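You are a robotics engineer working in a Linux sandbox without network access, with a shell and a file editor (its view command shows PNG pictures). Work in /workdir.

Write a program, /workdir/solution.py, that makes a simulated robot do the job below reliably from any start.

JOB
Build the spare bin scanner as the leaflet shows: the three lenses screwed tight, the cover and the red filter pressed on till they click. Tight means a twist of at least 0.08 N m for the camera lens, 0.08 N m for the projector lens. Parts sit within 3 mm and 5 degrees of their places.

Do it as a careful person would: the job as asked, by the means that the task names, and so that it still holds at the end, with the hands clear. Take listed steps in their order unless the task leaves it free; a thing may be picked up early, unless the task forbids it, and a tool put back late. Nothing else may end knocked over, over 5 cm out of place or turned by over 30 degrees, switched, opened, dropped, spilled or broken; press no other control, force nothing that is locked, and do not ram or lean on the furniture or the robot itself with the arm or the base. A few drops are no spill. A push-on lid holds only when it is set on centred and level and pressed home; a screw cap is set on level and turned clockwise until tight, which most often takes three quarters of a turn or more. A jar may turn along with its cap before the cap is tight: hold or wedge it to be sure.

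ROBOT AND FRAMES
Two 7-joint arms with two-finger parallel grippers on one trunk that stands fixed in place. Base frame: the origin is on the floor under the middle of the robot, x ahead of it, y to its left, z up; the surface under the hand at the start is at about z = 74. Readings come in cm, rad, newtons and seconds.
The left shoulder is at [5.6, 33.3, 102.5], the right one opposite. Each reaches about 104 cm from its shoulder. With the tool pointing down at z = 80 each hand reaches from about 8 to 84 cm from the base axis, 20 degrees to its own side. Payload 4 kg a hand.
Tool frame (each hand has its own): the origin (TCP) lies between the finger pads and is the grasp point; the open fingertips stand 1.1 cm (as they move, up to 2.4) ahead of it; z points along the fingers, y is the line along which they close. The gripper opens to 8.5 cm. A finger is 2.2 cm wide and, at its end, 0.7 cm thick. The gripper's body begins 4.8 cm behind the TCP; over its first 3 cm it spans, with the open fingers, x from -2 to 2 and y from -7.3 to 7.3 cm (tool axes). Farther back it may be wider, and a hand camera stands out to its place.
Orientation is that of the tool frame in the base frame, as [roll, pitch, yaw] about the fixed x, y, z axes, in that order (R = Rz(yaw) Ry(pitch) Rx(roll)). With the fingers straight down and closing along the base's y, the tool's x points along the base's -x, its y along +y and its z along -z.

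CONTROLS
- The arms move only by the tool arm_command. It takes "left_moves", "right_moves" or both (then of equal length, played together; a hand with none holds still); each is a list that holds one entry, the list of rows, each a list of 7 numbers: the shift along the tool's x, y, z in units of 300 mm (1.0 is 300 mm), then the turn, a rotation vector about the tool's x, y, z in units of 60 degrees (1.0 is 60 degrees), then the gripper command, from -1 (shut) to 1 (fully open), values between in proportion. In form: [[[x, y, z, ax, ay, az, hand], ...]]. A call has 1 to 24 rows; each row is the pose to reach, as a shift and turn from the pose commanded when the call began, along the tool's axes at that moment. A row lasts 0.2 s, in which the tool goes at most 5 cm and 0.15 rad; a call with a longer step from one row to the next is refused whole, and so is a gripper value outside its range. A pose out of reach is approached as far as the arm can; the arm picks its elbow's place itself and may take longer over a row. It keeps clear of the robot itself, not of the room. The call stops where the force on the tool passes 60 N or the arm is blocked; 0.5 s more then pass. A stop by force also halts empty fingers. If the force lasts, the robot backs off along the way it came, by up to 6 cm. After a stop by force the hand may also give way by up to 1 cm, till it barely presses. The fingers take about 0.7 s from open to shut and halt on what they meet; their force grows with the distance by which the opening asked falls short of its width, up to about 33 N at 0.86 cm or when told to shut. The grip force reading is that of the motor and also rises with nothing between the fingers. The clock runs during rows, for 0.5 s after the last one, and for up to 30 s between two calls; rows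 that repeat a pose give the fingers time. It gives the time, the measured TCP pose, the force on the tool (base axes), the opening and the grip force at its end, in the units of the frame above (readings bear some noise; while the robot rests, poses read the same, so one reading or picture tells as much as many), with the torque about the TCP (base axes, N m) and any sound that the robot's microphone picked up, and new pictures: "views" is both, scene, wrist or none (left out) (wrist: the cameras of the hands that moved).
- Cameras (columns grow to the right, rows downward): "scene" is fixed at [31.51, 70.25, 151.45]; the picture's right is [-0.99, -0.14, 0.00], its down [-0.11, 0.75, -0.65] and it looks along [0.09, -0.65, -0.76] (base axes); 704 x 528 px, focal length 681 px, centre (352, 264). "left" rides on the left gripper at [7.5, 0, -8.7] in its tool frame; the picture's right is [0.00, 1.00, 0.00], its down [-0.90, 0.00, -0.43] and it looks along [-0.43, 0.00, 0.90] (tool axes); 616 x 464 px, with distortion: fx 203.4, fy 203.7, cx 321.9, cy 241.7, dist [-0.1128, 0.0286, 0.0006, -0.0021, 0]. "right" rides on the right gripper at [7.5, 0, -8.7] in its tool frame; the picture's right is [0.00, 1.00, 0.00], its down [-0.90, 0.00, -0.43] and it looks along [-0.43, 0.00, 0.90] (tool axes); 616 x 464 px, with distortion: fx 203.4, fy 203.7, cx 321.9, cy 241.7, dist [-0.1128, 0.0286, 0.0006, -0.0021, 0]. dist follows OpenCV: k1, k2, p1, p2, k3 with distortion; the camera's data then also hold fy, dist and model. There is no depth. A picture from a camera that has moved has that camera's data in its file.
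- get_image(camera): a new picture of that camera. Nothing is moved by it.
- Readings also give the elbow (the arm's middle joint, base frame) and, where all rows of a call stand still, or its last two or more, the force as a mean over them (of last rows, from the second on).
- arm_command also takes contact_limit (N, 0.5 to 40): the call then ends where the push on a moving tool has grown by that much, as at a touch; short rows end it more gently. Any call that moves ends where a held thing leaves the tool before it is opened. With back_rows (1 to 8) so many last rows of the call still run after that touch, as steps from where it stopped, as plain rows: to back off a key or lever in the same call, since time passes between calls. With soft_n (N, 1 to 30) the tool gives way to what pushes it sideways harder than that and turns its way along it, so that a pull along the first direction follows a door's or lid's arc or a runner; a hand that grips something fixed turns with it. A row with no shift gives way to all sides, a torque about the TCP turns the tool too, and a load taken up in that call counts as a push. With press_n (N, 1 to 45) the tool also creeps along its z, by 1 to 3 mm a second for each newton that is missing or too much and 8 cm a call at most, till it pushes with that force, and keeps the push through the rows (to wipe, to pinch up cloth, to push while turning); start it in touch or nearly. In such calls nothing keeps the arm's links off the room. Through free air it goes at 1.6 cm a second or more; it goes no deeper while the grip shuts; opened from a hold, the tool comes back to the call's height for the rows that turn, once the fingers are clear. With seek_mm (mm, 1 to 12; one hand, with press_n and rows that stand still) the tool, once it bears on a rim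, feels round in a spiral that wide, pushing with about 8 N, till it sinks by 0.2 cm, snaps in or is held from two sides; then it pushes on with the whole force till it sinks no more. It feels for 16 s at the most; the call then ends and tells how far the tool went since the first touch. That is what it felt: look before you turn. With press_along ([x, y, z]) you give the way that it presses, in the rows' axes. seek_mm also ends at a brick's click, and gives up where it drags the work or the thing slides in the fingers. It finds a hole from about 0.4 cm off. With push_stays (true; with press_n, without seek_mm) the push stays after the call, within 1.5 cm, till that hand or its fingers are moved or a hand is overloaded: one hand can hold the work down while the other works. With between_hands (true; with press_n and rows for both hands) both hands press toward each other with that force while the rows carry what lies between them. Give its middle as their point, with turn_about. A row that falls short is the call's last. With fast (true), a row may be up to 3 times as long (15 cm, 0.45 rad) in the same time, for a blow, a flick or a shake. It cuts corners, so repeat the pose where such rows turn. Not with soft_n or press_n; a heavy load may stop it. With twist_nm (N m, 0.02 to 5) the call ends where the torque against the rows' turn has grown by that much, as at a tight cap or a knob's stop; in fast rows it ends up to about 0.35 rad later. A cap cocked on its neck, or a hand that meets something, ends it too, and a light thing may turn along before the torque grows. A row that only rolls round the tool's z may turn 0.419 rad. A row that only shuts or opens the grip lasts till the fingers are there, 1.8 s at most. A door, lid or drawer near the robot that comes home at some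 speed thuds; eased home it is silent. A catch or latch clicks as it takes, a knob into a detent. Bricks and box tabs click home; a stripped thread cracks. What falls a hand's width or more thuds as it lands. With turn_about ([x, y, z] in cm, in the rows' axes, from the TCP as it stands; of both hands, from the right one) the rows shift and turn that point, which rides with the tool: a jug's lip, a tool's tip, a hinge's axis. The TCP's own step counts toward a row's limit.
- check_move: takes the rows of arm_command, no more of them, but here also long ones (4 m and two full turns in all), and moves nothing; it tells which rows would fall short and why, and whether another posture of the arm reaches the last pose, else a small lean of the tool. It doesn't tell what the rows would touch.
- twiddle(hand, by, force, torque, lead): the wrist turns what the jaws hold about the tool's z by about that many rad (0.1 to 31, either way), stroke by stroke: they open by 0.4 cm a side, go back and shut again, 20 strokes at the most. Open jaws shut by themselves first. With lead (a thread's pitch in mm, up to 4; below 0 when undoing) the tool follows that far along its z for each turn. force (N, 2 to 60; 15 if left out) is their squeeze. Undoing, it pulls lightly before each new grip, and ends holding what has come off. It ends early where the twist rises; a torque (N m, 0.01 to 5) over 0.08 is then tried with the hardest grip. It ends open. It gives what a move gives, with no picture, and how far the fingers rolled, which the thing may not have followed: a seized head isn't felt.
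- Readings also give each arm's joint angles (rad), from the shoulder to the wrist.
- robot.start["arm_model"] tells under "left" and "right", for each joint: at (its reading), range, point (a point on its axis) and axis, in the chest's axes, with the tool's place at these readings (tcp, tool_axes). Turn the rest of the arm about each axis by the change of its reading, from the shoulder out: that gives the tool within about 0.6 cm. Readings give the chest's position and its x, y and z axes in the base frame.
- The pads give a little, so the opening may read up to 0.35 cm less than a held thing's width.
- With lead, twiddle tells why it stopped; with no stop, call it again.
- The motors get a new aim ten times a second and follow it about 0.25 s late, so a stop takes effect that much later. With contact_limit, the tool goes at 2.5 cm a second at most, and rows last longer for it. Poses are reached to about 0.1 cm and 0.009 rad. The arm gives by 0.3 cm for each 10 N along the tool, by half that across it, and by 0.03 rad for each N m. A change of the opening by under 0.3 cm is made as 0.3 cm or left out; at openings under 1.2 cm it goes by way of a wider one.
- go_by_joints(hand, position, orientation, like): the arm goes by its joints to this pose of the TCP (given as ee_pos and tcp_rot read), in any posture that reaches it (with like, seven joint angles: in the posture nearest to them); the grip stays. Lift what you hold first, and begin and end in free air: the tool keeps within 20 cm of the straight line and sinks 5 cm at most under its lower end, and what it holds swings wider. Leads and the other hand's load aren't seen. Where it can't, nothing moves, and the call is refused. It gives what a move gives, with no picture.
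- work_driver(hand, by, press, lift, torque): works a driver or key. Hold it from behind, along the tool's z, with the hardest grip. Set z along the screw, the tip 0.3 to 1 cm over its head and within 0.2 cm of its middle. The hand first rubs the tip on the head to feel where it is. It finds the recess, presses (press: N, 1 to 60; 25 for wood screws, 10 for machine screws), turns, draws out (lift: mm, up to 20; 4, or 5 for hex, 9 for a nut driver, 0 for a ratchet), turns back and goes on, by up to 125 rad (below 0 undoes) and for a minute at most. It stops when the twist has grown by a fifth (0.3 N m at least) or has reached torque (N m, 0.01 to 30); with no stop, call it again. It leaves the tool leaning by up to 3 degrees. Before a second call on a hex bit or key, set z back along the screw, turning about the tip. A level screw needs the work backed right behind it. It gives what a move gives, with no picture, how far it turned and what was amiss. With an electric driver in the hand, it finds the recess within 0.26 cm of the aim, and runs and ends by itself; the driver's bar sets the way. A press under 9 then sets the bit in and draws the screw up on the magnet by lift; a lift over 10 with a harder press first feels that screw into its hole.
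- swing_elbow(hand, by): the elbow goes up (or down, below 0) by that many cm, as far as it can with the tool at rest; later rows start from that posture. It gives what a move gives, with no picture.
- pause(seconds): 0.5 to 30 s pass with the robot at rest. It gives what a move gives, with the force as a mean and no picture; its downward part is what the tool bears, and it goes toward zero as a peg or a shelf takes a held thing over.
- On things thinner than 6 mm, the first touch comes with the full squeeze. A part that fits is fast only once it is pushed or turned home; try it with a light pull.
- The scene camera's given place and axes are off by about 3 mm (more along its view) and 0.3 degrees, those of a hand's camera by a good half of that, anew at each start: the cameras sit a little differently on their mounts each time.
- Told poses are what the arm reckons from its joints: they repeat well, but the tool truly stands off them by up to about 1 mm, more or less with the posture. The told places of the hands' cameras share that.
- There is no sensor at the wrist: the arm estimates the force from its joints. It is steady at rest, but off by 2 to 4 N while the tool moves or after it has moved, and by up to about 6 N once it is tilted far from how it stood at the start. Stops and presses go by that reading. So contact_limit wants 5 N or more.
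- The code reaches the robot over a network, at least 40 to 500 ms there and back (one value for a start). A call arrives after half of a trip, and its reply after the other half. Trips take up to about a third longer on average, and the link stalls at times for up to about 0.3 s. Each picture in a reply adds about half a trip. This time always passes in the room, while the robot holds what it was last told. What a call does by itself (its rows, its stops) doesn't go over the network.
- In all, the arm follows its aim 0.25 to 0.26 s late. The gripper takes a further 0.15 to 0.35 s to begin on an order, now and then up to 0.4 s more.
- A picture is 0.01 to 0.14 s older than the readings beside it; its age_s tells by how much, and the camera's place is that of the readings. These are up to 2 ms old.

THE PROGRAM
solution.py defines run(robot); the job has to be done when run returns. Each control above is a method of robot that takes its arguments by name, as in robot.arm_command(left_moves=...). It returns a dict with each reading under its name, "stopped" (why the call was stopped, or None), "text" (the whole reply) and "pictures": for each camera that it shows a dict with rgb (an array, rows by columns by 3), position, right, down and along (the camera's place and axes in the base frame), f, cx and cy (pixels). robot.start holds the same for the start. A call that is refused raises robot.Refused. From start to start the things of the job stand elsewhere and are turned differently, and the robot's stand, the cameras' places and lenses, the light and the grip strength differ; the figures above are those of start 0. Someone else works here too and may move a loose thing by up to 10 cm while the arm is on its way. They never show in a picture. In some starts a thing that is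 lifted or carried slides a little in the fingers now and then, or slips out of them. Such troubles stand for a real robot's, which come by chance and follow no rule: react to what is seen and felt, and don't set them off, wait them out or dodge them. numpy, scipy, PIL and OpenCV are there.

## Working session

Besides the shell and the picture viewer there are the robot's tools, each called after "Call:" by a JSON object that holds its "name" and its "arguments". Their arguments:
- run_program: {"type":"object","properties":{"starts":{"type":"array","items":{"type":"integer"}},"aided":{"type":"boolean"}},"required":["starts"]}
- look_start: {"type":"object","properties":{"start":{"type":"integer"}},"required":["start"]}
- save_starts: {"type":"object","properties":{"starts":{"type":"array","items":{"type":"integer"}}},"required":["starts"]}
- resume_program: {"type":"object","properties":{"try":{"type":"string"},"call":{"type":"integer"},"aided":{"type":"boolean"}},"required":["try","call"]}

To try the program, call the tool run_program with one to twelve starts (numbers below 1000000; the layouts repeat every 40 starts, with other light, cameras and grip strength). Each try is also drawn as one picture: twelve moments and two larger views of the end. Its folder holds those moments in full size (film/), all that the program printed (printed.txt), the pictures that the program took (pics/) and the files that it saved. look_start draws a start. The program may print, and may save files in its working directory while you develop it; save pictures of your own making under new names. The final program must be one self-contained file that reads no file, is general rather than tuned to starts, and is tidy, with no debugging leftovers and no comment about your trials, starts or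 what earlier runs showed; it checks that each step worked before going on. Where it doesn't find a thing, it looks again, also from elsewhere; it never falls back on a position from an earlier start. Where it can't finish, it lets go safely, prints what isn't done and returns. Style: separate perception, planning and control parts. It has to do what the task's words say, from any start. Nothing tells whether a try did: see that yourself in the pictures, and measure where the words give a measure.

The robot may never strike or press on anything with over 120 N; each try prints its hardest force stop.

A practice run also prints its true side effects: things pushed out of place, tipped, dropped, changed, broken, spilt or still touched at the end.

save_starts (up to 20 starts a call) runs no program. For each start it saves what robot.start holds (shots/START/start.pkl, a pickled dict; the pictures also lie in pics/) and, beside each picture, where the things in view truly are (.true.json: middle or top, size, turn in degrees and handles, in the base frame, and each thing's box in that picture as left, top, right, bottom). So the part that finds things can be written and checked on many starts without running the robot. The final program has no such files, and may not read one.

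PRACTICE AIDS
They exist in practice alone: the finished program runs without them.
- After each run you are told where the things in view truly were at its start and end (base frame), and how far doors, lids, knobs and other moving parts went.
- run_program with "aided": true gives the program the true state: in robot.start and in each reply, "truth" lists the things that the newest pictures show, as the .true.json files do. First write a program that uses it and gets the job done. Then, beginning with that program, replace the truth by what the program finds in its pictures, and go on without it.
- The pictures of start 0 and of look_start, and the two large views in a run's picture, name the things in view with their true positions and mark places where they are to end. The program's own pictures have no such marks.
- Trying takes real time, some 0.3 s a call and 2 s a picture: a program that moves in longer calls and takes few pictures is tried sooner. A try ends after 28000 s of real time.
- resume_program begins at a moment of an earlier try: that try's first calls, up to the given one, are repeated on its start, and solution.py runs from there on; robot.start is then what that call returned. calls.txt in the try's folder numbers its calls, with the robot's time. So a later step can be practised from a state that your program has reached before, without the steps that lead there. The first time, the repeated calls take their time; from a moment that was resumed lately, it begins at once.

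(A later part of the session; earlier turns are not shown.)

```bash
cd /workdir; cat src/45_parts.py src/48_world.py
```

```text
FLAT = (BOARD, CHASSIS, COVER, SCANNER)         # things that a part may lie on


def resting_turns(shape, tilts):
    """Turns of a part with these tilts (degrees), about 25 degrees apart."""
    spins = np.arange(0, 2 * np.pi / shape.symmetry - 0.01, np.pi / 8) if shape.symmetry else [0]
    leans = [tilt * DEG * np.array([np.cos(a), np.sin(a), 0]) for tilt in tilts
             for a in np.linspace(0, 2 * np.pi, max(1, round(13 * np.sin(tilt * DEG))), endpoint=False)]
    return (pose(turn=leans)[:, None] @ pose(turn=np.outer(spins, UP))).reshape(-1, 4, 4)


def ground_under(points, things):
    """Height of the table, or of the flat things on it, under points."""
    height = np.full(points.shape[:-1], TABLE_TOP)
    for thing in things:
        if thing.shape in FLAT:
            local = apply(inverse(thing.pose), points)[..., :2]
            for lo, hi in thing.shape.boxes:
                over = np.all((local > lo[:2]) & (local < hi[:2]), axis=-1)
                height = np.where(over, np.maximum(height, thing.pose[2, 3] + hi[2]), height)
            for x, half_x, half_y in POCKETS if thing.shape is CHASSIS else ():
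                over = np.all(np.abs(local - (x, 0)) < (half_x + 0.2, half_y + 0.2), axis=-1)
                height = np.where(over, thing.pose[2, 3] + 1.0, height)
    return height


def height_over_ground(shape, poses, things):
    points = apply(poses, shape.skin)
    return np.min(points[..., 2] - ground_under(points, things), axis=-1)


def best_views(views, point, count):
    """Near views of a point from differing directions."""
    around = point + lattice((-1.5, -1.5, 0), (1.5, 1.5, 1.5), 1.5)
    merit = np.array([view.sees(around).mean() ** 2 / length(view.eye - point) for view in views])
    sight = unit(np.reshape([view.eye for view in views], (-1, 3)) - point)
    chosen = []
    while len(chosen) < count and np.any(merit > 0.002):
        chosen.append(merit.argmax())
        merit *= ramp(length(sight - sight[chosen[-1]]), 0, 0.35)
    return [views[i] for i in chosen]


def distinct(shape, poses, score, count):
    """The best poses of a stack, no two alike."""
    middles, chosen = apply(poses, [shape.middle])[:, 0], []
    for i in np.argsort(-score):
        spin = wrap(yaw_of(inverse(poses[chosen]) @ poses[i]) * shape.symmetry)
        alike = (length(middles[chosen] - middles[i]) < 0.25) & (poses[chosen, :3, 2] @ poses[i, :3, 2] > 0.99)
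        if not np.any(alike & (np.abs(spin) < 0.3)):
            chosen.append(i)
        if len(chosen) == count:
            break
    return poses[chosen]


def rank(shape, poses, views, things):
    """Like judge, and poses count for less that float, lie in another thing or stand on their head."""
    score, share, sought = judge(shape, poses, views)
    share = share * np.minimum(sought / (0.28 * shape.edges[:, 6] @ shape.edges[:, 7]), 1)
    off = np.clip(np.abs(height_over_ground(shape, poses, things)) - 0.3, 0, 1)
    core = apply(poses, (shape.corners[::3] + shape.middle) / 2)
    for thing in things:
        if thing.shape not in FLAT:
            off += 3 * np.mean(thing.clearance(core) < 0, axis=1)
    return score - 2.5 * off - 1.5 * ramp(tilt_of(poses), 100 * DEG, 120 * DEG), share - 0.1 * off


def spill(shape, poses, views, spot):
    """How much of the part's colour that the pictures show round a spot lies outside the part's outline."""
    if shape.colour not in ('orange', 'red'):
        return 0.0
    outside, total = 0.0, 8.0
    for view in views:
        around = spot + lattice((-2.8, -2.8, 0), (2.8, 2.8, 0), 0.4) @ view.camera[:3, :3].T
        around = around[(likeness(view.colours(view.project(around)), shape.colour) > 0.7) & view.sees(around)]
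        beyond = apply(inverse(poses), around + 6 * unit(around - view.eye))
        outside += np.sum(~shape.hides(beyond, apply(inverse(poses), [view.eye]), skin=-0.12), 1)
        total += len(around)
    return outside / total


def set_down(shape, turns, places, things):
    """Poses with these turns that touch the ground under these places."""
    poses = shifted(turns, places - apply(turns, [shape.middle])[:, 0])
    return shifted(poses, -np.outer(height_over_ground(shape, poses, things), UP))


def first_guesses(shape, spot, known, things, chance):
    """Poses from which to begin a fit; the cover is too long to turn much as it falls."""
    if shape is COVER:
        yaws, leans = chance.normal(yaw_of(known), 0.1, 2000), chance.normal(0, (0.4, 0.05, 0), (2000, 3))
        turns, scatter = pose(turn=np.outer(yaws, UP)) @ pose(turn=leans), 4.0
    else:
        turns, scatter = np.concatenate([resting_turns(shape, (0, 0, 0, 0, 20, 20, 40, 65, 90))] * (1 if shape.symmetry else 3)), 0.5
    return set_down(shape, turns, spot + chance.normal(0, scatter, (len(turns), 3)), things)


def further_guesses(shape, best, things, chance):
    """Poses that look much like the best ones so far."""
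    if shape is COVER:
        return np.repeat(best, 100, 0) @ pose(*chance.normal(0, [[(3, 0.8, 0.4)], [(0.2, 0.01, 0.01)]], (2, 100 * len(best), 3)))
    quarters = pose(turn=np.vstack([np.eye(3) * k * np.pi / 2 for k in (0, 0, 1, 2, 3)]))
    turns = (best.take([0, 0, 0, -2, -1], axis=0, mode='wrap')[:, None] @ quarters).reshape(-1, 4, 4)
    turns = pose(turn=chance.normal(0, 0.15, (len(turns), 3))) @ turns
    return set_down(shape, turns, apply(best[0], shape.middle) + chance.normal(0, 0.35, (len(turns), 3)), things)


def fit_part(shape, spot, views, things, known=None):
    """Finds how a part lies at about this spot, among other things; a pose that it is known to have had helps."""
    near = [thing for thing in things if thing.clearance(spot) < 6 + shape.size.max() / 2]
    screened = best_views([view.among(near) for view in views], spot + 3 * UP * (shape is COVER), 4)
    if not screened:
        return None
    quick = [view.among([]) for view in screened[:2]]
    chance = np.random.default_rng(len(views))

    def improve(poses, stages):
        for used, reaches, keep in stages:
            poses = refine(shape, poses, used, reaches)
            score = rank(shape, poses, used, near)[0] - 15 * spill(shape, poses, used[:2], spot)
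            poses = distinct(shape, poses, score, keep)
        return poses

    poses = first_guesses(shape, spot, known, near, chance)
    best = improve(poses, ((quick, (7, 5), 40), (screened[:3], (4, 3), 10), (screened, (2.5, 2), 3)))
    if known is not None:
        best = np.concatenate([best, known[None]])
    for _ in range(3):
        before, poses = best[0], np.concatenate([best, further_guesses(shape, best, near, chance)])
        best = improve(poses, ((screened[:3], (5, 3), 10), (screened, (2.5, 2, 1.5), 3)))
        if distance(best[0], before) < 0.15 and best[0, :3, 2] @ before[:3, 2] > 0.995:
            break
    share = rank(shape, best[:1], screened, near)[1][0] * (1.0 if len(screened) > 1 else 0.7)     # one view may mislead
    return come_to_rest(Thing(shape, best[0], share, resting=False), screened, things)


def set_flat(shape, T, things):
    """The nearest pose in which a part rests flat on the ground; None if there is none close by."""
    upward = T[2, :3]
    faces = np.eye(3) if shape.symmetry else np.array([UP, unit(upward * (1, 1, 0))])
    face = faces[np.abs(faces @ upward).argmax()]
    if abs(face @ upward) < np.cos(11 * DEG):
        return None
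    flat = turned(T, turn_onto(T[:3, :3] @ face * np.sign(face @ upward), UP), apply(T, shape.middle))
    flat = shifted(flat, UP * (ground_under(apply(flat, shape.middle), things) - apply(flat, shape.corners)[:, 2].min()))
    inner = apply(flat, shape.skin - 0.3 * unit(shape.skin - shape.middle))
    return flat if np.all(inner[:, 2] > ground_under(inner, things) - 0.05) else None


def come_to_rest(part, views, things):
    """The part resting flat on the ground if the pictures bear that out, else as it was fitted."""
    flat = set_flat(part.shape, part.pose, things)
    if flat is not None:
        flat = refine(part.shape, flat[None], views, (3, 2, 1.5), STANDING)
        share = judge(part.shape, np.array([flat[0], part.pose]), views)[1]
        if share[0] > 0.8 * share[1]:
            return Thing(part.shape, flat[0], part.share)
    return part


def blueness(card, views):
    """Above zero if a card at this pose looks blue, below zero if it looks green."""
    samples, total, weights = GREEN_CARD.patches[GREEN_CARD.patches[:, 6] > 0], 0.0, 1.0
    for view in views:
        points = apply(card, samples[:, :3])
        weight = ramp(np.sum(unit(view.eye - points) * (samples[:, 3:6] @ card[:3, :3].T), -1), 0.1, 0.5) * view.sees(points)
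        _, green, blue = view.colours(view.project(points)).T
        total, weights = total + weight @ ((blue - green) / (blue + green) - 0.04), weights + weight.sum()
    return total / weights


def hollowness(T, views):
    """How much darker the far side of the face that a filter shows is than its middle: the mark of its hollow side."""
    face = apply(T, FILTER.middle + UP * np.copysign(FILTER.size[2] / 2, T[2, 2]))
    total, weights = 0.0, 0.2
    for view in views:
        sight = unit(face - view.eye)
        far = unit(sight - T[:3, 2] * (sight @ T[:3, 2]))
        wall, floor = (face + radius * apply(pose(turn=np.outer((-0.5, 0, 0.5), T[:3, 2])), [far])[:, 0] for radius in (1.17, 0.3))
        weight = ramp(abs(sight @ T[:3, 2]), 0.97, 0.92) * view.sees(np.vstack([wall, floor])).all()
        light = [view.colours(view.project(points)).sum() for points in (floor, wall)]
        total, weights = total + weight * np.log(light[0] / light[1]), weights + weight
    return total / weights


def faced_rightly(T, believed, views):
    """A filter's pose, turned over at need: by the look of its upper face, or as believed while it stands on its rim."""
    wrong = (hollowness(T, views) > 0.2) == (T[2, 2] > 0) if abs(T[2, 2]) > 0.6 else T[:3, 2] @ believed[:3, 2] < 0
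    return turned(T, np.pi * T[:3, 1], apply(T, FILTER.middle)) if wrong else T


def cards_in_rack(views, board):
    """The cards that stand in the rack's slots."""
    slots = board.pose @ pose([(-27.2, y, 1.0) for y in (6.0, -4.0)])
    views = [view.among([board]) for view in best_views(views, slots[:, :3, 3].mean(0), 4)]
    if not views:
        return []
    slots = refine(GREEN_CARD, slots, views, (3, 2, 1.5), (0.3, 0.3, 0.001, 1e-4, 1e-4, 0.03))
    share = np.maximum(*(judge(shape, slots, views)[1] for shape in CARDS))
    blue = np.array([blueness(slot, views) for slot in slots]) * (share > SURE)
    return [Thing(BLUE_CARD if blue[i] > blue[1 - i] else GREEN_CARD, slots[i], share[i]) for i in (0, 1) if share[i] > SURE]


class Spots:
    """Places in a stretch of the table where something small stands out, and the colours there."""

    NAMES = ('orange', 'red', 'green', 'blue', 'black', 'pale')

    def __init__(self, views, things, middle, half):
        self.level = Level(middle, half, BOARD_TOP)
        self.level.points[..., 2] = np.maximum(ground_under(self.level.points, things), BOARD_TOP) + 1.2
        self.maps = dict(zip(('corners',) + self.NAMES, np.moveaxis(self.level.mean(views, self._features), -1, 0)))

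    def _features(self, colours):
        inside = cv2.erode((colours.max(-1) > 0.04).astype(np.float32), np.ones((5, 5)))
        xx, xy, yy = np.moveaxis(self.level.smooth(slope_tensor(colours) * inside[..., None], 0.8), -1, 0)
        least = (xx + yy) / 2 - np.sqrt((xx - yy) ** 2 / 4 + xy * xy)
        return np.stack([least / (least + 0.12)] + [likeness(colours, name) for name in self.NAMES], -1)

    def of(self, colour, things, count):
        """The likeliest spots for a part of this colour, clear of the things known."""
        level, evidence = self.level, self.level.smooth(self.maps[colour], 0.9)
        zones = [1.0]
        if colour in ('black', 'pale'):         # the chassis and the cover look like these, so they are searched last
            evidence = self.maps['corners'] * (0.3 + np.minimum(evidence, 0.45))
            aside = self._clear_of([thing for thing in things if thing.shape in (CHASSIS, COVER, SCANNER)], 1.1)
            zones = [aside, 1 - aside]
        evidence = evidence * self._clear_of([thing for thing in things if thing.shape not in FLAT], 0.0)
        return [level.points[cell] for zone in zones
                for cell in level.peaks(level.smooth(evidence * zone, 1.0 if colour == 'pale' else 0.4), 3.0, count, 0.03)]

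    def _clear_of(self, things, depth):
        each = [0.1 + 0.9 * ramp(thing.clearance(self.level.points - depth * UP), 0.0, 0.9) for thing in things]
        return np.prod(each, axis=0).astype(np.float32)


SURE, LIKELY = 0.5, 0.36                        # shares of a fit


def strikes(part, mistakes):
    """How often such a part was wrongly taken to be at this place."""
    return sum(other.shape is part.shape and length(other.middle - part.middle) < 1.5 for other in mistakes)


class Search:
    """A search for parts in some views, apart from the things known.

    Hints are likely poses; mistakes are earlier finds that proved wrong.
    """

    def __init__(self, views, things, hints, mistakes):
        self.views, self.things, self.hints, self.mistakes = views, list(things), hints, mistakes

    def credit(self, fit):
        return fit.share - 0.1 * strikes(fit, self.mistakes)

    def choose(self, wanted, fits):
        """The best fits, one for each wanted shape and no two at one place."""
        wanted, chosen = list(wanted), []
        for fit in sorted(fits, key=self.credit, reverse=True):
            if fit.shape in wanted and fit.share > LIKELY and all(length(fit.middle - c.middle) > 2.3 for c in chosen):
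                wanted.remove(fit.shape)
                chosen.append(fit)
        return chosen

    def at_hints(self, wanted):
        fits = (fit_part(hint.shape, hint.middle, self.views, self.things, hint.pose) for hint in self.hints if hint.shape in wanted)
        return list(filter(None, fits))

    def small_parts(self, wanted, middle, half):
        """Those of the wanted parts that are found in a stretch of the table."""
        spots, found = Spots(self.views, self.things, middle, half), []
        for colour in ('green', 'blue', 'orange', 'red', 'black', 'pale'):
            missing = [shape for shape in wanted if shape.colour.replace('silver', 'pale') == colour]
            fits = self.at_hints(missing)
            for count, spot in enumerate(spots.of(colour, self.things, len(missing) + 3) if missing else [], 1):
                fits += filter(None, (fit_part(shape, spot, self.views, self.things) for shape in dict.fromkeys(missing)))
                chosen = self.choose(missing, fits)
                if len(chosen) == len(missing) and min(map(self.credit, chosen)) > max(SURE + 0.05 * (len(missing) - count), 0.45):
                    break
            chosen = self.choose(missing, fits)
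            found, self.things = found + chosen, self.things + chosen
        return found

    def cover(self, board, scanner):
        """The cover, flat on the board or else as it may have fallen."""
        T, share = find_on_board(COVER, [view.without([scanner]) for view in self.views], board.pose)
        return self.choose([COVER], [fit for fit in [Thing(COVER, T, share)] + self.at_hints([COVER]) if fit.share > 0.42])
# ======================================================================
# Perception: what is known of the table
# ======================================================================

def closer_fit(shape, T, views, leeway, scatter):
    """A known pose made exact by new views: the pose and its share."""
    starts = shifted(np.tile(T, (9, 1, 1)), scatter * lattice((-1, -1, 0), (1, 1, 0), 1))
    poses = refine(shape, starts, views, (5, 4, 3, 2, 1.5), leeway)
    score, share, _ = judge(shape, poses, views)
    return poses[score.argmax()], share[score.argmax()]


def agree(part, T, within, tilt):
    """Whether a fitted pose is about that of an upright part."""
    return length(apply(T, part.shape.middle) - part.middle) < within and tilt_of(T) < tilt


def well_known(part):
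    """Whether a part can be gripped without a study; cards and the heat sink look much alike in other poses."""
    plain = part.untouched and part.resting and part.share > SURE and part.shape not in CARDS + (HEAT_SINK,)
    return plain or part.placed or bool(part.views)


class World:
    """The things on the table, and the parts that are still to be fitted."""

    def __init__(self, needed, fixed):
        self.needed, self.fixed = list(needed), list(fixed)
        self.board = self.scanner = None
        self.slots = dict(zip(CARDS, SLOTS))
        self.loose, self.fitted = [], []        # the fitted parts' poses are in the scanner's frame
        self.mistakes = []                      # finds that proved wrong

    def seated(self):
        return [Thing(part.shape, self.scanner.pose @ part.pose) for part in self.fitted]

    def things(self, but=None):
        known = [self.board, self.scanner] + self.fixed + self.seated() + self.loose
        return [thing for thing in known if thing is not None and thing is not but]

    def around(self, thing):
        return [other for other in self.things(thing) if other.clearance(thing.middle) < 8 + thing.shape.size.max() / 2]

    def missing(self):
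        return list((Counter(self.needed) - Counter(part.shape for part in self.loose)).elements())

    def scanner_top(self):
        return max(apply(thing.pose, thing.shape.corners)[:, 2].max() for thing in [self.scanner] + self.seated())

    def note_fitted(self, part):
        self.needed.remove(part.shape)
        if part.shape is COVER:
            self.scanner.shape, self.fitted = SCANNER, []
        else:
            self.fitted.append(Thing(part.shape, inverse(self.scanner.pose) @ part.pose))

    def find_board(self, views):
        T, share = find_board(views)
        if share > 0.3:
            self.board = Thing(BOARD, T, share)
        return share > 0.3

    def find_surroundings(self, views):
        basket, leaflet, shirt = (find(views, self.board.pose) for find in (find_basket, find_leaflet, find_cloth))
        found = [Thing(BASKET, basket), Thing(LEAFLET, leaflet), Thing(shirt, pose())]
        self.fixed += [thing for thing in found if thing.shape is not None and thing.pose is not None]

    def find_scanner(self, views):
        shape = self.scanner.shape if self.scanner else CHASSIS
        T, share = find_on_board(shape, views, self.board.pose)
        if share > LIKELY:
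            self.scanner = Thing(shape, T, share)
        return share > LIKELY

    def read_marks(self, views):
        """Which slot has the green mark beside it, and which the blue."""
        marks = apply(self.scanner.pose, [(x, -3.4, 0.62) for x in SLOTS])
        votes = 0
        for view in views:
            colours = view.colours(view.project(marks))
            votes += (likeness(colours, 'green') - likeness(colours, 'blue')) * view.among([self.scanner]).sees(marks) @ (1, -1)
        self.slots = dict(zip(CARDS, SLOTS if votes >= 0 else SLOTS[::-1]))

    def check_scanner(self, view, load=None):
        """Makes the scanner's pose exact for this hand; false if the view doesn't show it there."""
        screens = self.around(self.scanner) + ([Thing(load.shape, view.tool @ load.pose)] if load else [])
        T, share = closer_fit(self.scanner.shape, self.scanner.pose, [view.among(screens)], (1, 1, 0.1, 0.002, 0.002, 0.1), 0.2)
        if share > SURE:
            self.scanner.pose, self.scanner.share = flat_pose(T[0, 3], T[1, 3], BOARD_TOP, yaw_of(T)), share
        return share > SURE

    def check_part(self, part, views):
        """Makes a part's pose exact; false if the new views don't show it there."""
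        views, earlier = ([view.among(self.around(part)) for view in some] for some in (views, part.views))
        leeway = (1, 1, 0.06, 1e-4, 1e-4, 0.5) if part.resting else (0.5, 0.5, 0.3, 0.15, 0.15, 0.15)
        T, _ = closer_fit(part.shape, part.pose, views + earlier, leeway, 0.15 if earlier else 0.35)
        share = judge(part.shape, T[None], views)[1][0]
        if share > LIKELY:
            part.pose, part.share = shifted(T, part.resting * (part.pose - T)[2, 3] * UP), share
        return share > LIKELY

    def study(self, part, views):
        """Fits a part anew from close views; false if they don't show it."""
        self.loose.remove(part)
        found = part if stands_in_slot(part) else fit_part(part.shape, part.middle, views, self.things(), part.pose)
        if not (views and found and found.share > LIKELY and self.check_part(found, views)):
            return False
        if found.shape in CARDS and (blueness(found.pose, views) > 0) != (found.shape is BLUE_CARD):
            return False
        if found.shape is FILTER:
            found.pose = faced_rightly(found.pose, part.pose, [view.among(self.around(found)) for view in views])
        found.views = tuple(views)
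        self.loose.append(found)
        return True

    def plainly_seated(self, part, view):
        """Whether one view leaves no doubt that a part has this pose."""
        T, share = closer_fit(part.shape, part.pose, [view.among(self.around(part))], (0.3, 0.3, 0.3, 0.1, 0.1, 0.05), 0.08)
        return share > 0.62 and agree(part, T, 0.4, 4 * DEG)

    def best_seen_seated(self, part, views):
        """Whether of all poses near by, this one explains the views best."""
        found = fit_part(part.shape, part.middle, views, self.things(but=part), part.pose)
        return bool(found) and found.share > LIKELY and agree(part, found.pose, 0.6, (15 if part.shape in CARDS else 9) * DEG)

    def search(self, views, middle, half, hints=()):
        """Forgets the loose parts that these views show to be gone, and seeks the missing ones in a stretch of the table."""
        for part in list(self.loose):
            showing = best_views([view.among(self.around(part)) for view in views], part.middle, 3)
            if len(showing) > 1 and np.all(np.abs(part.middle[:2] - middle[:2]) < half) and not self.check_part(part, showing):
                self.loose.remove(part)
        if COVER in self.missing():
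            self.loose += Search(views, self.things(), hints, self.mistakes).cover(self.board, self.scanner)
        if set(CARDS) & set(self.missing()):
            self.loose += [card for card in cards_in_rack(views, self.board) if card.shape in self.missing()
                           and all(other.clearance(card.middle) > 0.1 for other in self.loose)]
        wanted = [shape for shape in self.missing() if shape is not COVER]
        if wanted:
            marks = [Thing(MARK, self.scanner.pose @ pose((x, 0, 0))) for x in SLOTS]
            search = Search([view.without(marks) for view in views], self.things(), hints, self.mistakes)
            self.loose += search.small_parts(wanted, middle, half)
```

```bash
cd /workdir; cat src/50_reach.py src/55_grasps.py
```

```text
# ======================================================================
# Planning: where a hand can go
# ======================================================================

DOWN = pose(turn=(0, np.pi, 0))                 # fingers down, camera toward the robot
CLUTTER = Thing(Shape('clutter', 2.0).solid((0, -90, TABLE_TOP), (110, 90, 79.0)), pose())      # room for any loose part


def tool_down(at, roll, lean=(0, 0, 0)):
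    return pose(at, lean) @ pose(turn=np.multiply.outer(roll, UP)) @ DOWN


def lean_of(tools):
    return np.arccos(np.clip(-tools[..., 2, 2], -1, 1))


def backed(tools, by):
    return tools @ pose((0, 0, -by))


class Kinematics:
    """An arm with its elbow up."""

    EASY = np.array([(-2.4, 2.4), (-0.3, 1.9), (-1, 1), (0.45, 2.46), (-1.6, 1.6), (0.15, 1.9), (-2.55, 2.55)])

    def __init__(self, model, chest):
        self.at, self.points = np.array(model['at']), apply(chest, model['point'])
        self.axes = unit(np.array(model['axis']) @ chest[:3, :3].T)
        tool = pose(model['tcp'])
        tool[:3, :3] = np.transpose(model['tool_axes'])
        self.tool, self.shoulder = chest @ tool, self.points[1]
        self.sign = np.sign(self.shoulder[1])

    def bearing(self, points):
        away = np.asarray(points) - self.shoulder
        return np.arctan2(away[..., 1], away[..., 0])

    def forward(self, joints):
        T, points, axes = np.tile(np.eye(4), (len(joints), 1, 1)), [], []
        for point, axis, turn in zip(self.points, self.axes, (joints - self.at).T):
            points.append(T[:, :3, :3] @ point + T[:, :3, 3])
            axes.append(T[:, :3, :3] @ axis)
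            T = T @ pose(point, np.outer(turn, axis)) @ pose(-point)
        return T @ self.tool, np.stack(points, 1), np.stack(axes, 1)

    def solve(self, tools):
        """Joint angles for a stack of tool poses, and how far (rad) they stay inside their easy ranges."""
        joints, free = np.tile([0, 0.5, 0, 1.6, 0, 1.05, 0.0], (len(tools), 1)), [0, 1, 3, 4, 5]
        joints[:, 0] = self.axes[0, 2] * self.bearing(backed(tools, 31)[:, :3, 3])
        for _ in range(12):
            T, points, axes = self.forward(joints)
            miss = np.c_[tools[:, :3, 3] - T[:, :3, 3], 30 * (tools[:, :3, 2] - T[:, :3, 2])]
            rates = np.concatenate([np.cross(axes, T[:, None, :3, 3] - points), 30 * np.cross(axes, T[:, None, :3, 2])], -1)
            rates = rates[:, free]
            step = np.linalg.solve(rates @ np.swapaxes(rates, 1, 2) + 2 * np.eye(5), rates @ miss[..., None])[..., 0]
            joints[:, free] += step / np.maximum(np.abs(step).max(1, keepdims=True) / 0.4, 1)
        joints[:, 6] = yaw_of(inverse(T) @ tools) * np.sign(np.sum(axes[:, 6] * T[:, :3, 2], 1))
        ease = np.minimum(joints - self.EASY[:, 0], self.EASY[:, 1] - joints).min(1)
        outward = np.minimum(tools[:, 1, 3] * self.sign, points[:, 5, 1] * self.sign)
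        ease = np.minimum(ease, (outward + 30) / 60)            # the other arm waits on the far side
        ease = np.minimum(ease, np.min(length(points[:, 5:, :2]) - (9, 14), 1) / 20)        # the trunk
        return joints, np.where(length(miss) < 0.2, ease, -1.0)

    def ease(self, tools):
        return self.solve(tools)[1]


@lru_cache(maxsize=None)
def hand_points(opening):
    """Points on the hand's surface, and the margin that each wants."""
    boxes = finger_boxes(opening) + HAND_BOXES
    grades = [(0.55, 0.1), (0.9, 0.15), (1.3, 0.3), (1.3, 0.3), (2.0, 0.4)] * 2 + [(2.5, 0.7), (5.0, 1.5), (2.0, 0.7), (4.0, 1.2)]
    points, margins = [], []
    for (lo, hi), (step, margin) in zip(boxes, grades):
        filled = lattice(lo, hi, step)
        points.append(filled[box_clearance(filled, lo, hi) > -0.01])
        margins += [margin] * len(points[-1])
    return np.vstack(points), np.array(margins)


def room(tools, opening, things, load=None, berth=0.0):
    """The spare room (cm, 3 at most) round a hand and its load at a stack of poses, less a berth round small parts."""
    points, margins = hand_points(round(float(opening), 1))
    if load is not None:
        skin = load.shape.skin[::1 + len(load.shape.skin) // 250]
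        points, margins = np.vstack([points, apply(load.pose, skin)]), np.r_[margins, np.zeros(len(skin))]
    cloud = apply(tools, points).astype(np.float32)
    least = cloud[..., 2] - TABLE_TOP
    for thing in things:
        corners = apply(thing.pose, thing.shape.corners)
        lo, hi = corners.min(0) - 3.5, corners.max(0) + 3.5
        near = (cloud[..., 2] < hi[2]) & (cloud[..., 0] > lo[0]) & (cloud[..., 0] < hi[0])
        near &= (cloud[..., 1] > lo[1]) & (cloud[..., 1] < hi[1])
        least[near] = np.minimum(least[near], thing.clearance(cloud[near]) - berth * (thing.shape.size.max() < 5))
    return np.minimum((least - margins).min(-1), 3.0)


def straight(start, goal, pace, turning=0.13):
    """Poses along the straight way to a goal, one for each row of a command."""
    turn = turn_between(start, goal)
    count = int(max(distance(start, goal) / pace, length(turn) / turning)) + 1
    share = np.arange(1, count + 1)[:, None] / count
    return shifted(turned(np.tile(start, (count, 1, 1)), share * turn), share * (goal - start)[:3, 3])


def in_rows(start, poses):
    """The way through these poses with no step longer than a row allows."""
    return np.concatenate([straight(a, b, 4.9, 0.146) for a, b in zip([start, *poses], poses)])


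def swing(arm, start, goal, pace):
    """Poses from start to goal that pass round the shoulder, and roll and lean in a way that the wrist allows."""
    leans = [turn_onto(-UP, T[:3, 2]) if lean_of(T) > 1e-4 else np.zeros(3) for T in (start, goal)]
    rolls = [yaw_of(pose(turn=-lean) @ T @ DOWN) for lean, T in zip(leans, (start, goal))]
    ends = np.array([start[:3, 3], goal[:3, 3]])
    nearest = min(length((ends - arm.shoulder)[:, :2]).min(), 33.0)
    short, ways = wrap(rolls[1] - rolls[0]), []
    for fade, roll in itertools.product((1, 3), (short, short - np.copysign(2 * np.pi, short))):
        leaning = length(leans[1] - leans[0]) if fade == 1 else fade * length(np.array(leans)).max()
        count = int(max(1.1 * distance(start, goal) / pace, (abs(roll) + leaning) / 0.14)) + 1
        share = np.arange(1, count + 1)[:, None] / count
        at = ends[0] + share * (ends[1] - ends[0])
        away = (at - arm.shoulder) * (1, 1, 0)
        at += unit(away) * np.maximum(nearest - length(away), 0)[:, None]
        lean = leans[0] * ramp(share, 1 / fade, 0) + leans[1] * ramp(share, 1 - 1 / fade, 1)
        poses = tool_down(at, rolls[0] + share[:, 0] * roll, lean)
        joints = arm.solve(np.concatenate([start[None], poses]))[0]
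        seam, folded = np.abs(np.diff(joints[:, 6])).max() > np.pi, joints[:, 5].min() < min(joints[[0, -1], 5].min(), 0.3) - 0.05
        if not (seam or folded):
            return poses
        ways.append((seam, -joints[:, 5].min(), poses))
    return min(ways, key=lambda way: way[:2])[2]


def route(arm, start, goal, opening, things, load=None, pace=4.4):
    """A way up, across and down that is as low as it can be while clear of all things."""
    best, best_room = None, -np.inf
    lowest = min(start[2, 3], goal[2, 3])
    for height in lowest + np.array([0, 2, 4, 6, 9, 13, 18]):
        top, over = (shifted(T, UP * max(height - T[2, 3], 0)) for T in (start, goal))
        across = swing(arm, top, over, pace)
        spare = room(swing(arm, top, over, 1.5) if len(across) < 8 else across, opening, things + [CLUTTER], load).min()
        if spare > best_room + 0.2:
            rise = [straight(start, top, pace), top[None]] if distance(start, top) > 0.1 else []
            fall = [over[None], straight(over, goal, 2.5)] if distance(over, goal) > 0.1 else []
            best, best_room = np.concatenate(rise + [across] + fall), spare
        if spare > 1.8:
            break
    return best


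def within_reach(arm, tools):
    """Tool poses moved toward or away from the shoulder to where the arm gets with ease."""
    away = (tools[:, :3, 3] - arm.shoulder) * (1, 1, 0)
    return shifted(tools, unit(away) * (np.clip(length(away), 28, 68) - length(away))[:, None])


def viewpoints(arm, point, opening, things, load=None, height=12.0, aside=6.0):
    """Tool poses from which the camera sees a point well, from this far aside and each from another side."""
    rolls = np.arange(12) * np.pi / 6
    for lift in (0, 4, 9):
        tools = within_reach(arm, tool_down(np.asarray(point) + UP * (height + lift), rolls) @ pose((aside - 7.5, 0, 0)))
        good = (arm.ease(tools) > 0.02) & (room(tools, opening, things + [CLUTTER], load) > 1.0)
        if good.sum() >= 5:
            break
    return tools[good]


def spread_out(arm, start, tools, count):
    """A few of the tool poses, about a quarter of a roll apart, in the order of the least rolling."""
    if len(tools) <= count:
        return tools
    wrist = arm.solve(np.concatenate([start[None], tools]))[0][:, 6]
    now, wrist = wrist[0], wrist[1:]
    span = min(1.6 * (count - 1), np.ptp(wrist))
    middle = np.clip(now, wrist.min() + span / 2, wrist.max() - span / 2)
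    wanted = middle + np.linspace(-span, span, count) / 2 * (1 if now < middle else -1)
    return tools[list(dict.fromkeys(np.abs(wrist - wanted[:, None]).argmin(1)))]


# ======================================================================
# Planning: grasps and moves
# ======================================================================

# Widths along the part's x and y (None: not gripped that way), height of the grip's middle, how far the fingertips
# may reach past it (the first reach is the deepest one that lets the part be fitted) and how far aside they may be.
GRIPS = {
    CAMERA_MODULE: ((2.9, 2.9), 1.5, (0.0, 0.6), 0.6),
    PROJECTOR_MODULE: ((4.4, 3.6), 1.5, (0.0, 0.6), 0.6),
    HEAT_SINK: ((2.4, 4.0), 1.4, (-0.1, 0.5), 0.6),
    GREEN_CARD: ((0.4, None), 1.5, (0.0, -0.4), 0),
    BLUE_CARD: ((0.4, None), 1.5, (0.0, -0.4), 0),
    CAMERA_LENS: ((3.0, 3.0), 1.85, (0.5, 0.0), 0),
    PROJECTOR_LENS: ((3.4, 3.4), 1.9, (0.5, 0.0), 0),
    FILTER: ((3.5, 3.5), 0.65, (0.35, 0.1, -0.1), 0.8),
    COVER: ((None, 5.6), 1.5, (0.2,), 2.5),
}
HOVER = 5.5                                     # the hand stops this far from a grasp to look
SLACK = 0.9                                     # the fingers open this much wider than a part to leave it
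STROKE = 2.6                                    # how far the wrist rolls in a stroke on a lens
STEEPEST = 47 * DEG                             # lean of a hand that sets a part down


@dataclass
class Grasp:
    """A way to hold a part, and (once tried out at a place) with which hand and how well."""
    hold: np.ndarray                            # the part's pose in the tool frame
    width: float
    fitting: bool                               # along the part's axis, as fitting it needs
    merit: float = 0.0
    side: str = None
    opening: float = 0.0
    sink: float = 0.0                           # the hand is sent this much lower, to bear on the ground
    give: float = 0.38                          # the part may feel this much narrower

    def tool(self, poses):
        return poses @ inverse(self.hold)


@dataclass
class Move:
    part: Thing
    grasp: Grasp
    target: np.ndarray                          # the part's pose at the end
    final: bool                                 # to its seat, not to a stop on the way


@lru_cache(maxsize=None)
def grasps_of(shape):
    widths, height, reaches, aside = GRIPS[shape]
    steps, out = np.arange(-12, 12) * 15 * DEG, []
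    spins = steps[::6] if shape.symmetry else steps[::2]
    for spin, pitch, reach, offset in itertools.product(spins, [0] if shape is COVER else steps, reaches, {0, -aside, aside}):
        width = widths[int(abs(np.cos(spin)) > 0.5)]
        slanting = abs(np.sin(2 * pitch)) > 0.8                 # the flat filter is then held by the fingers' corners
        if width and (not offset or (slanting if shape is FILTER else not pitch)):
            tool = pose(UP * height, UP * spin) @ pose(turn=(0, pitch, 0)) @ DOWN @ pose((offset, 0, reach - fingertip(width)))
            fitting = abs(pitch) <= (31 * DEG if shape in CARDS else 0) and reach <= reaches[0]
            telling = shape is HEAT_SINK and width < 3          # this width tells whether it stands or lies
            merit = 0.6 * reach - (1.0 if shape is FILTER else 0.3) * (offset != 0) + 0.6 * telling
            out.append(Grasp(inverse(tool), width, fitting, merit))
    if shape in CARDS:
        out += edge_grasps(shape)
    elif shape is not COVER:                    # by its two ends
        for spin, flip, reach in itertools.product(steps, (1, -1), (0.0, 0.6)):
            tool = pose(shape.middle, UP * spin) @ pose(turn=(flip * np.pi / 2, 0, 0))
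            tool = tool @ pose((0, 0, reach - fingertip(shape.size[2])))
            out.append(Grasp(inverse(tool), shape.size[2], False, 0.6 * reach - 0.5))
    return out


def edge_grasps(card):
    """Grasps for a card that lies flat: by two edges, with the fingertips (or a corner of each) on the ground."""
    out = []
    for face, roll in itertools.product((0, np.pi), (0, np.pi)):
        for pitch, height in itertools.product(np.arange(30, 76, 7.5) * DEG, (2.6, 2.0)):
            tool = pose(turn=UP * face) @ pose((0.1, 0, height), (0, pitch, 0)) @ DOWN
            tool = tool @ pose((-1.1, 0, -fingertip(4.0)), UP * roll)
            out.append(Grasp(inverse(tool), 4.0, pitch < 53 * DEG, 0.2 * height - 1.0, sink=0.38))
        for spin, width in ((0, 4.0), (np.pi / 2, 3.0)):
            tool = pose(turn=UP * face) @ pose((0.1, 0, 1.5), (0, np.pi / 2, 0)) @ DOWN
            out.append(Grasp(inverse(tool @ pose((0, 0, -fingertip(width)), UP * (roll + spin))), width, False, sink=0.38))
    return out


def rough_grasps(part):
    """Grasps from above at any angle to a part's faces; it may turn between the fingers as they shut."""
    leans = [lean * DEG * np.array([np.cos(a), np.sin(a), 0]) for lean in (15, 30) for a in np.arange(8) * np.pi / 4]
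    out = []
    for lean, roll in itertools.product([np.zeros(3)] + leans, np.arange(24) * 15 * DEG):
        tool = inverse(part.pose) @ tool_down(part.middle, roll, lean)
        width = 0.3 * np.ceil(np.ptp(part.shape.corners @ tool[:3, 1]) / 0.3)
        for reach in (0.4, -0.2) if width < 6 else ():
            out.append(Grasp(inverse(tool @ pose((0, 0, reach - fingertip(width)))), width, False, 1.5 * reach - 0.6 * width,
                             give=width - part.shape.size.min() + 0.38))
    return out


def resting_turn(shape, grasp, upright):
    """The turn in which a held part comes to rest, upright or else on its side, under the least lean of the hand."""
    back = -grasp.hold[2, :3] * (1, 1, 0) + (1e-3, 0, 0)
    if shape.symmetry:
        back = back * (np.abs(back) == np.abs(back).max())
    return pose() if upright else pose(turn=turn_onto(unit(back), UP))


def standing_on(shape, turns, spots):
    """Poses with these turns whose middles are over the spots and whose lowest points are on them."""
    corners = apply(turns, shape.corners)
    foot = np.c_[apply(turns, [shape.middle])[:, 0, :2], corners[..., 2].min(1)]
    return shifted(turns, spots - foot)


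def can_rest(shape, grasp, upright):
    """Whether a hand with this grasp can leave its part on open ground."""
    tool = grasp.tool(standing_on(shape, resting_turn(shape, grasp, upright)[None], UP * (TABLE_TOP + 0.25)))
    return lean_of(tool[0]) < STEEPEST + 10 * DEG and room(tool, grasp.width, [])[0] > 0


class Planner:
    """Chooses how to get a part to its seat: straight there, or by way of standing it up somewhere."""

    def __init__(self, arms):
        self.arms = arms                        # kinematics by side
        self.busy = None                        # the side that is at work
        self.failed = []                        # sides and tool poses that came to nothing
        self.berth = 0.0                        # extra room between the fingers and other parts

    def next_move(self, part, seats, things, movable):
        """The next move toward fitting a part in one of the poses that its seat allows."""
        troubles = sum(length(tool[:3, 3] - part.middle) < 4 for _, tool in self.failed)
        for self.berth in (0.5, 0.2, 0.0) if troubles else (0.2, 0.0):
            move = troubles % 4 == 3 and self.fetch_out(part, things)
            move = move or self.plan(part, seats, things) or self.clear_way(part, seats, things, movable)
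            if move:
                return move
        return self.fetch_out(part, things)

    def plan(self, part, seats, things):
        part.pose = facing_its_lean(part)
        if stands_in_slot(part):
            return self.direct(part, seats, things)
        detours = (self.lay_out, self.stand_up) if part.shape in CARDS else (self.stand_up, self.lay_out)
        return next(filter(None, (way(part, seats, things) for way in (self.direct,) + detours)), None)

    @contextlib.contextmanager
    def trying(self, side, tool):
        """Remembers a tool pose if the work with it ends in trouble."""
        self.failed.append((side, tool))
        yield
        self.failed.pop()

    def doubt(self, side, tools):
        near = [(distance(tools, tool) < 2) & (length(turn_between(tools, tool)) < 0.3)
                for which, tool in self.failed if which == side]
        return 0.8 * np.sum(near, axis=0)

    def picks(self, part, things, wanted=lambda grasp: True, rough=False):
        """Those of the wanted grasps with which a hand can take a part where it is, the best first."""
        grasps = [grasp for grasp in (rough_grasps(part) if rough else grasps_of(part.shape))
                  if wanted(grasp) and not (grasp.sink and stands_in_slot(part))]
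        tools = part.pose @ inverse(np.reshape([grasp.hold for grasp in grasps], (-1, 4, 4)))
        keep = lean_of(tools) < 62 * DEG
        grasps, tools, out = list(itertools.compress(grasps, keep)), tools[keep], []
        if not grasps:
            return out
        ease = {side: np.minimum(arm.ease(tools), arm.ease(backed(tools, HOVER))) for side, arm in self.arms.items()}
        handy = {side: 2 * np.minimum(ease[side], 0.3) + 0.1 * (side == self.busy) - self.doubt(side, tools)
                 + 0.02 * min(part.middle[1] * arm.sign, 0) for side, arm in self.arms.items()}
        widths = np.array([grasp.width for grasp in grasps])
        for width in np.unique(widths):
            rows = np.flatnonzero((widths == width) & (np.max(list(ease.values()), axis=0) > 0))
            shut = np.minimum(*(room(shifted(tools[rows], by * UP), width, things, berth=self.berth) for by in (0, 3)))
            rows, shut = rows[shut > 0], shut[shut > 0]
            for slack in (2.0, 1.3, 0.8):
                opening = max(width + slack, 1.3)
                spare = np.min([room(backed(tools[rows], by), opening, things, berth=self.berth) for by in (0, 2, HOVER)]
                               + [shut], axis=0)
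                done = spare > (0 if slack < 1 else np.minimum(0.25, shut - 0.01))
                for i, free in zip(rows[done], spare[done]):
                    merit = grasps[i].merit + 1.5 * min(free, 0.3 if part.shape is FILTER else 0.6) + 0.3 * slack
                    out += [replace(grasps[i], side=side, opening=opening, merit=merit - 0.4 * lean_of(tools[i]) + handy[side][i])
                            for side in ease if ease[side][i] > 0]
                rows, shut = rows[~done], shut[~done]
        return sorted(out, key=lambda grasp: -grasp.merit)

    def drops(self, grasp, targets, things, rolls=(0,)):
        """How well a hand with this grasp can leave its part at each of a stack of poses; -inf where it can't."""
        arm, tools = self.arms[grasp.side], grasp.tool(targets)
        ease = np.min([arm.ease(shifted(tools, HOVER * UP))] + [arm.ease(tools @ pose(turn=UP * roll)) for roll in rolls], 0)
        merit, tools = np.full(len(tools), -np.inf), tools[ease > 0]
        opening = max(grasp.width + SLACK, 1.3)
        spare = np.min([room(tools, grasp.width, things), room(backed(tools, 2.5), opening, things)]
                       + [room(tools @ pose(turn=UP * roll), opening, things) for roll in rolls], 0)
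        good = 2 * np.minimum(ease[ease > 0], 0.4) + np.minimum(spare, 0.6) - self.doubt(grasp.side, tools)
        merit[ease > 0] = np.where(spare > 0, good, -np.inf)
        return merit

    def roll_needed(self, part, grasp, targets):
        wrist = self.arms[grasp.side].solve(grasp.tool(np.concatenate([part.pose[None], targets])))[0][:, 6]
        return np.abs(wrist[1:] - wrist[0])

    def to_seat(self, part, grasps, seats, things):
        """The best move to a seat with one of these grasps."""
        best, best_merit = None, -np.inf
        rolls = np.linspace(0, STROKE, 5) if part.shape in LENSES else (0,)
        ends = shifted(seats, 0.45 * UP) if part.shape in CARDS else seats          # a card slides home by itself
        for grasp in grasps:
            total = grasp.merit + self.drops(grasp, ends, things, rolls) - 0.08 * self.roll_needed(part, grasp, seats)
            if total.max() > best_merit:
                best, best_merit = Move(part, grasp, seats[total.argmax()], True), total.max()
        return best

    def direct(self, part, seats, things):
        picks = self.picks(part, things, lambda grasp: grasp.fitting)
        tries = 8 if part.shape.symmetry else 2
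        return self.to_seat(part, [grasp for side in self.arms for grasp in [g for g in picks if g.side == side][:tries]],
                            seats, things)

    def stand_up(self, part, seats, things):
        """A move that leaves the part upright on a free spot from which it can go to its seat."""
        picks = self.picks(part, things, lambda grasp: lean_of(inverse(grasp.hold)) < STEEPEST)
        return self.stop_over(part, picks, things, True, lambda there: self.direct(there, seats, things))

    def lay_out(self, part, seats, things):
        """A move that leaves the part on its side on a free spot where it can be stood up."""
        def open_to_stand_up(there):
            if part.shape in CARDS:
                return self.direct(there, seats, things)
            there.pose = facing_its_lean(there)
            picks = self.picks(there, things, lambda grasp: lean_of(inverse(grasp.hold)) < STEEPEST
                               and abs(grasp.tool(there.pose)[2, 1]) < 0.3)
            return any(can_rest(part.shape, grasp, True) for grasp in picks)

        if part.shape is COVER:
            return None
        return self.stop_over(part, self.picks(part, things), things, False, open_to_stand_up)

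    def stop_over(self, part, picks, things, upright, leads_on):
        """A move with one of these grasps to a free spot."""
        spots, options = free_spots(things, part.middle, part.shape), []
        spins = pose(turn=np.outer(np.arange(12) * np.pi / 6, UP))
        if part.shape is COVER:
            spins = pose(turn=np.outer(yaw_of(part.pose) + np.arange(2) * np.pi, UP))
        if part.shape in CARDS and not upright:
            picks = [grasp for grasp in picks if grasp.width > 1]
        picks = [grasp for grasp in picks if can_rest(part.shape, grasp, upright)]
        for grasp in varied(picks, 8) if len(spots) else []:
            turns = spins @ resting_turn(part.shape, grasp, upright)
            targets = standing_on(part.shape, np.tile(turns, (len(spots), 1, 1)), np.repeat(spots[:, :3], len(turns), 0))
            total = grasp.merit + self.drops(grasp, shifted(targets, 0.25 * UP), things) - 0.5 * lean_of(grasp.tool(turns[0]))
            total += np.repeat(spots[:, 3], len(turns)) - 0.08 * self.roll_needed(part, grasp, targets)
            options += [(total[i], grasp, targets[i]) for i in np.flatnonzero(np.isfinite(total))]
        tried = []
        for _, grasp, target in sorted(options, key=lambda option: -option[0]):
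            there = Thing(part.shape, target)
            if len(tried) < 24 and not any(alike(there, other) for other in tried):
                tried.append(there)
                if leads_on(there):
                    return Move(part, grasp, target, False)
        return None

    def set_aside(self, part, picks, things, leads_on=lambda there: True):
        return self.stop_over(part, picks, things, True, leads_on) or self.stop_over(part, picks, things, False, leads_on)

    def fetch_out(self, part, things):
        """A move that gets a part out of a tight place by any grip."""
        if stands_in_slot(part) or part.shape is COVER:
            return None
        return self.set_aside(part, self.picks(part, things) or self.picks(part, things, rough=True), things)

    def clear_way(self, part, seats, things, movable):
        """A move that takes away a loose neighbour which keeps the hands from a part or from its seat."""
        def nearness(other):
            return min(other.clearance(part.middle), other.clearance(seats[0, :3, 3]))

        for other in sorted(movable, key=nearness)[:3]:
            rest = [thing for thing in things if thing is not other]
            if nearness(other) < 10 and self.plan(part, seats, rest):
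                other.pose = facing_its_lean(other)
                move = self.set_aside(other, self.picks(other, rest + [part]), rest + [part],
                                      lambda there: self.plan(part, seats, rest + [there]))
                if move:
                    return move
        return None


def alike(one, other):
    return length(one.middle - other.middle) < 1 and one.pose[:3, 2] @ other.pose[:3, 2] > 0.95


def varied(picks, count):
    """The best grasps, with no more than two from the same hand and direction."""
    chosen = []
    for grasp in picks:
        if sum(other.side == grasp.side and length(turn_between(other.hold, grasp.hold)) < 0.2 for other in chosen) < 2:
            chosen.append(grasp)
        if len(chosen) == 2 * count:
            break
    return chosen


def facing_its_lean(part):
    """A part's pose; that of a round one is spun about its axis so that its y is level."""
    if part.shape.symmetry or abs(part.pose[2, 2]) > np.cos(DEG):
        return part.pose
    return part.pose @ pose(turn=UP * np.arctan2(part.pose[2, 1], part.pose[2, 0]))


def free_spots(things, near, shape, count=6):
    """Level places with room round them for a part: rows of x, y, z and merit."""
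    board = next(thing for thing in things if thing.shape is BOARD)
    points = apply(board.pose, lattice((-46, -12, 0), (46, 14, 0), 2.0))
    heights = ground_under(points[:, None] + lattice((-3, -3, 0), (3, 3, 0), 1.5), things)
    points[:, 2] = heights[:, 0]
    points = points[(np.ptp(heights, axis=1) < 0.01) & (points[:, 2] < BOARD_TOP + 0.01)]
    along = lattice((-12, 0, 0), (12, 0, 0), 3.0) @ board.pose[:3, :3].T if shape is COVER else np.zeros((1, 3))
    spare = np.min([thing.clearance(points[:, None] + along + UP * 0.5).min(1) for thing in things if thing is not board], 0)
    merit = np.where(spare > 3.5, 0.2 * np.minimum(spare, 7.5) - 0.01 * length(points - near), -np.inf)
    merit -= 0.04 * np.maximum(38 - points[:, 0], 0) + 0.02 * np.maximum(np.abs(points[:, 1]) - 18, 0)
    chosen = []
    while len(chosen) < count and merit.max() > -np.inf:
        chosen.append(np.r_[points[merit.argmax()], merit.max()])
        merit[length(points - chosen[-1][:3]) < 9] = -np.inf
    return np.reshape(chosen, (-1, 4))
```

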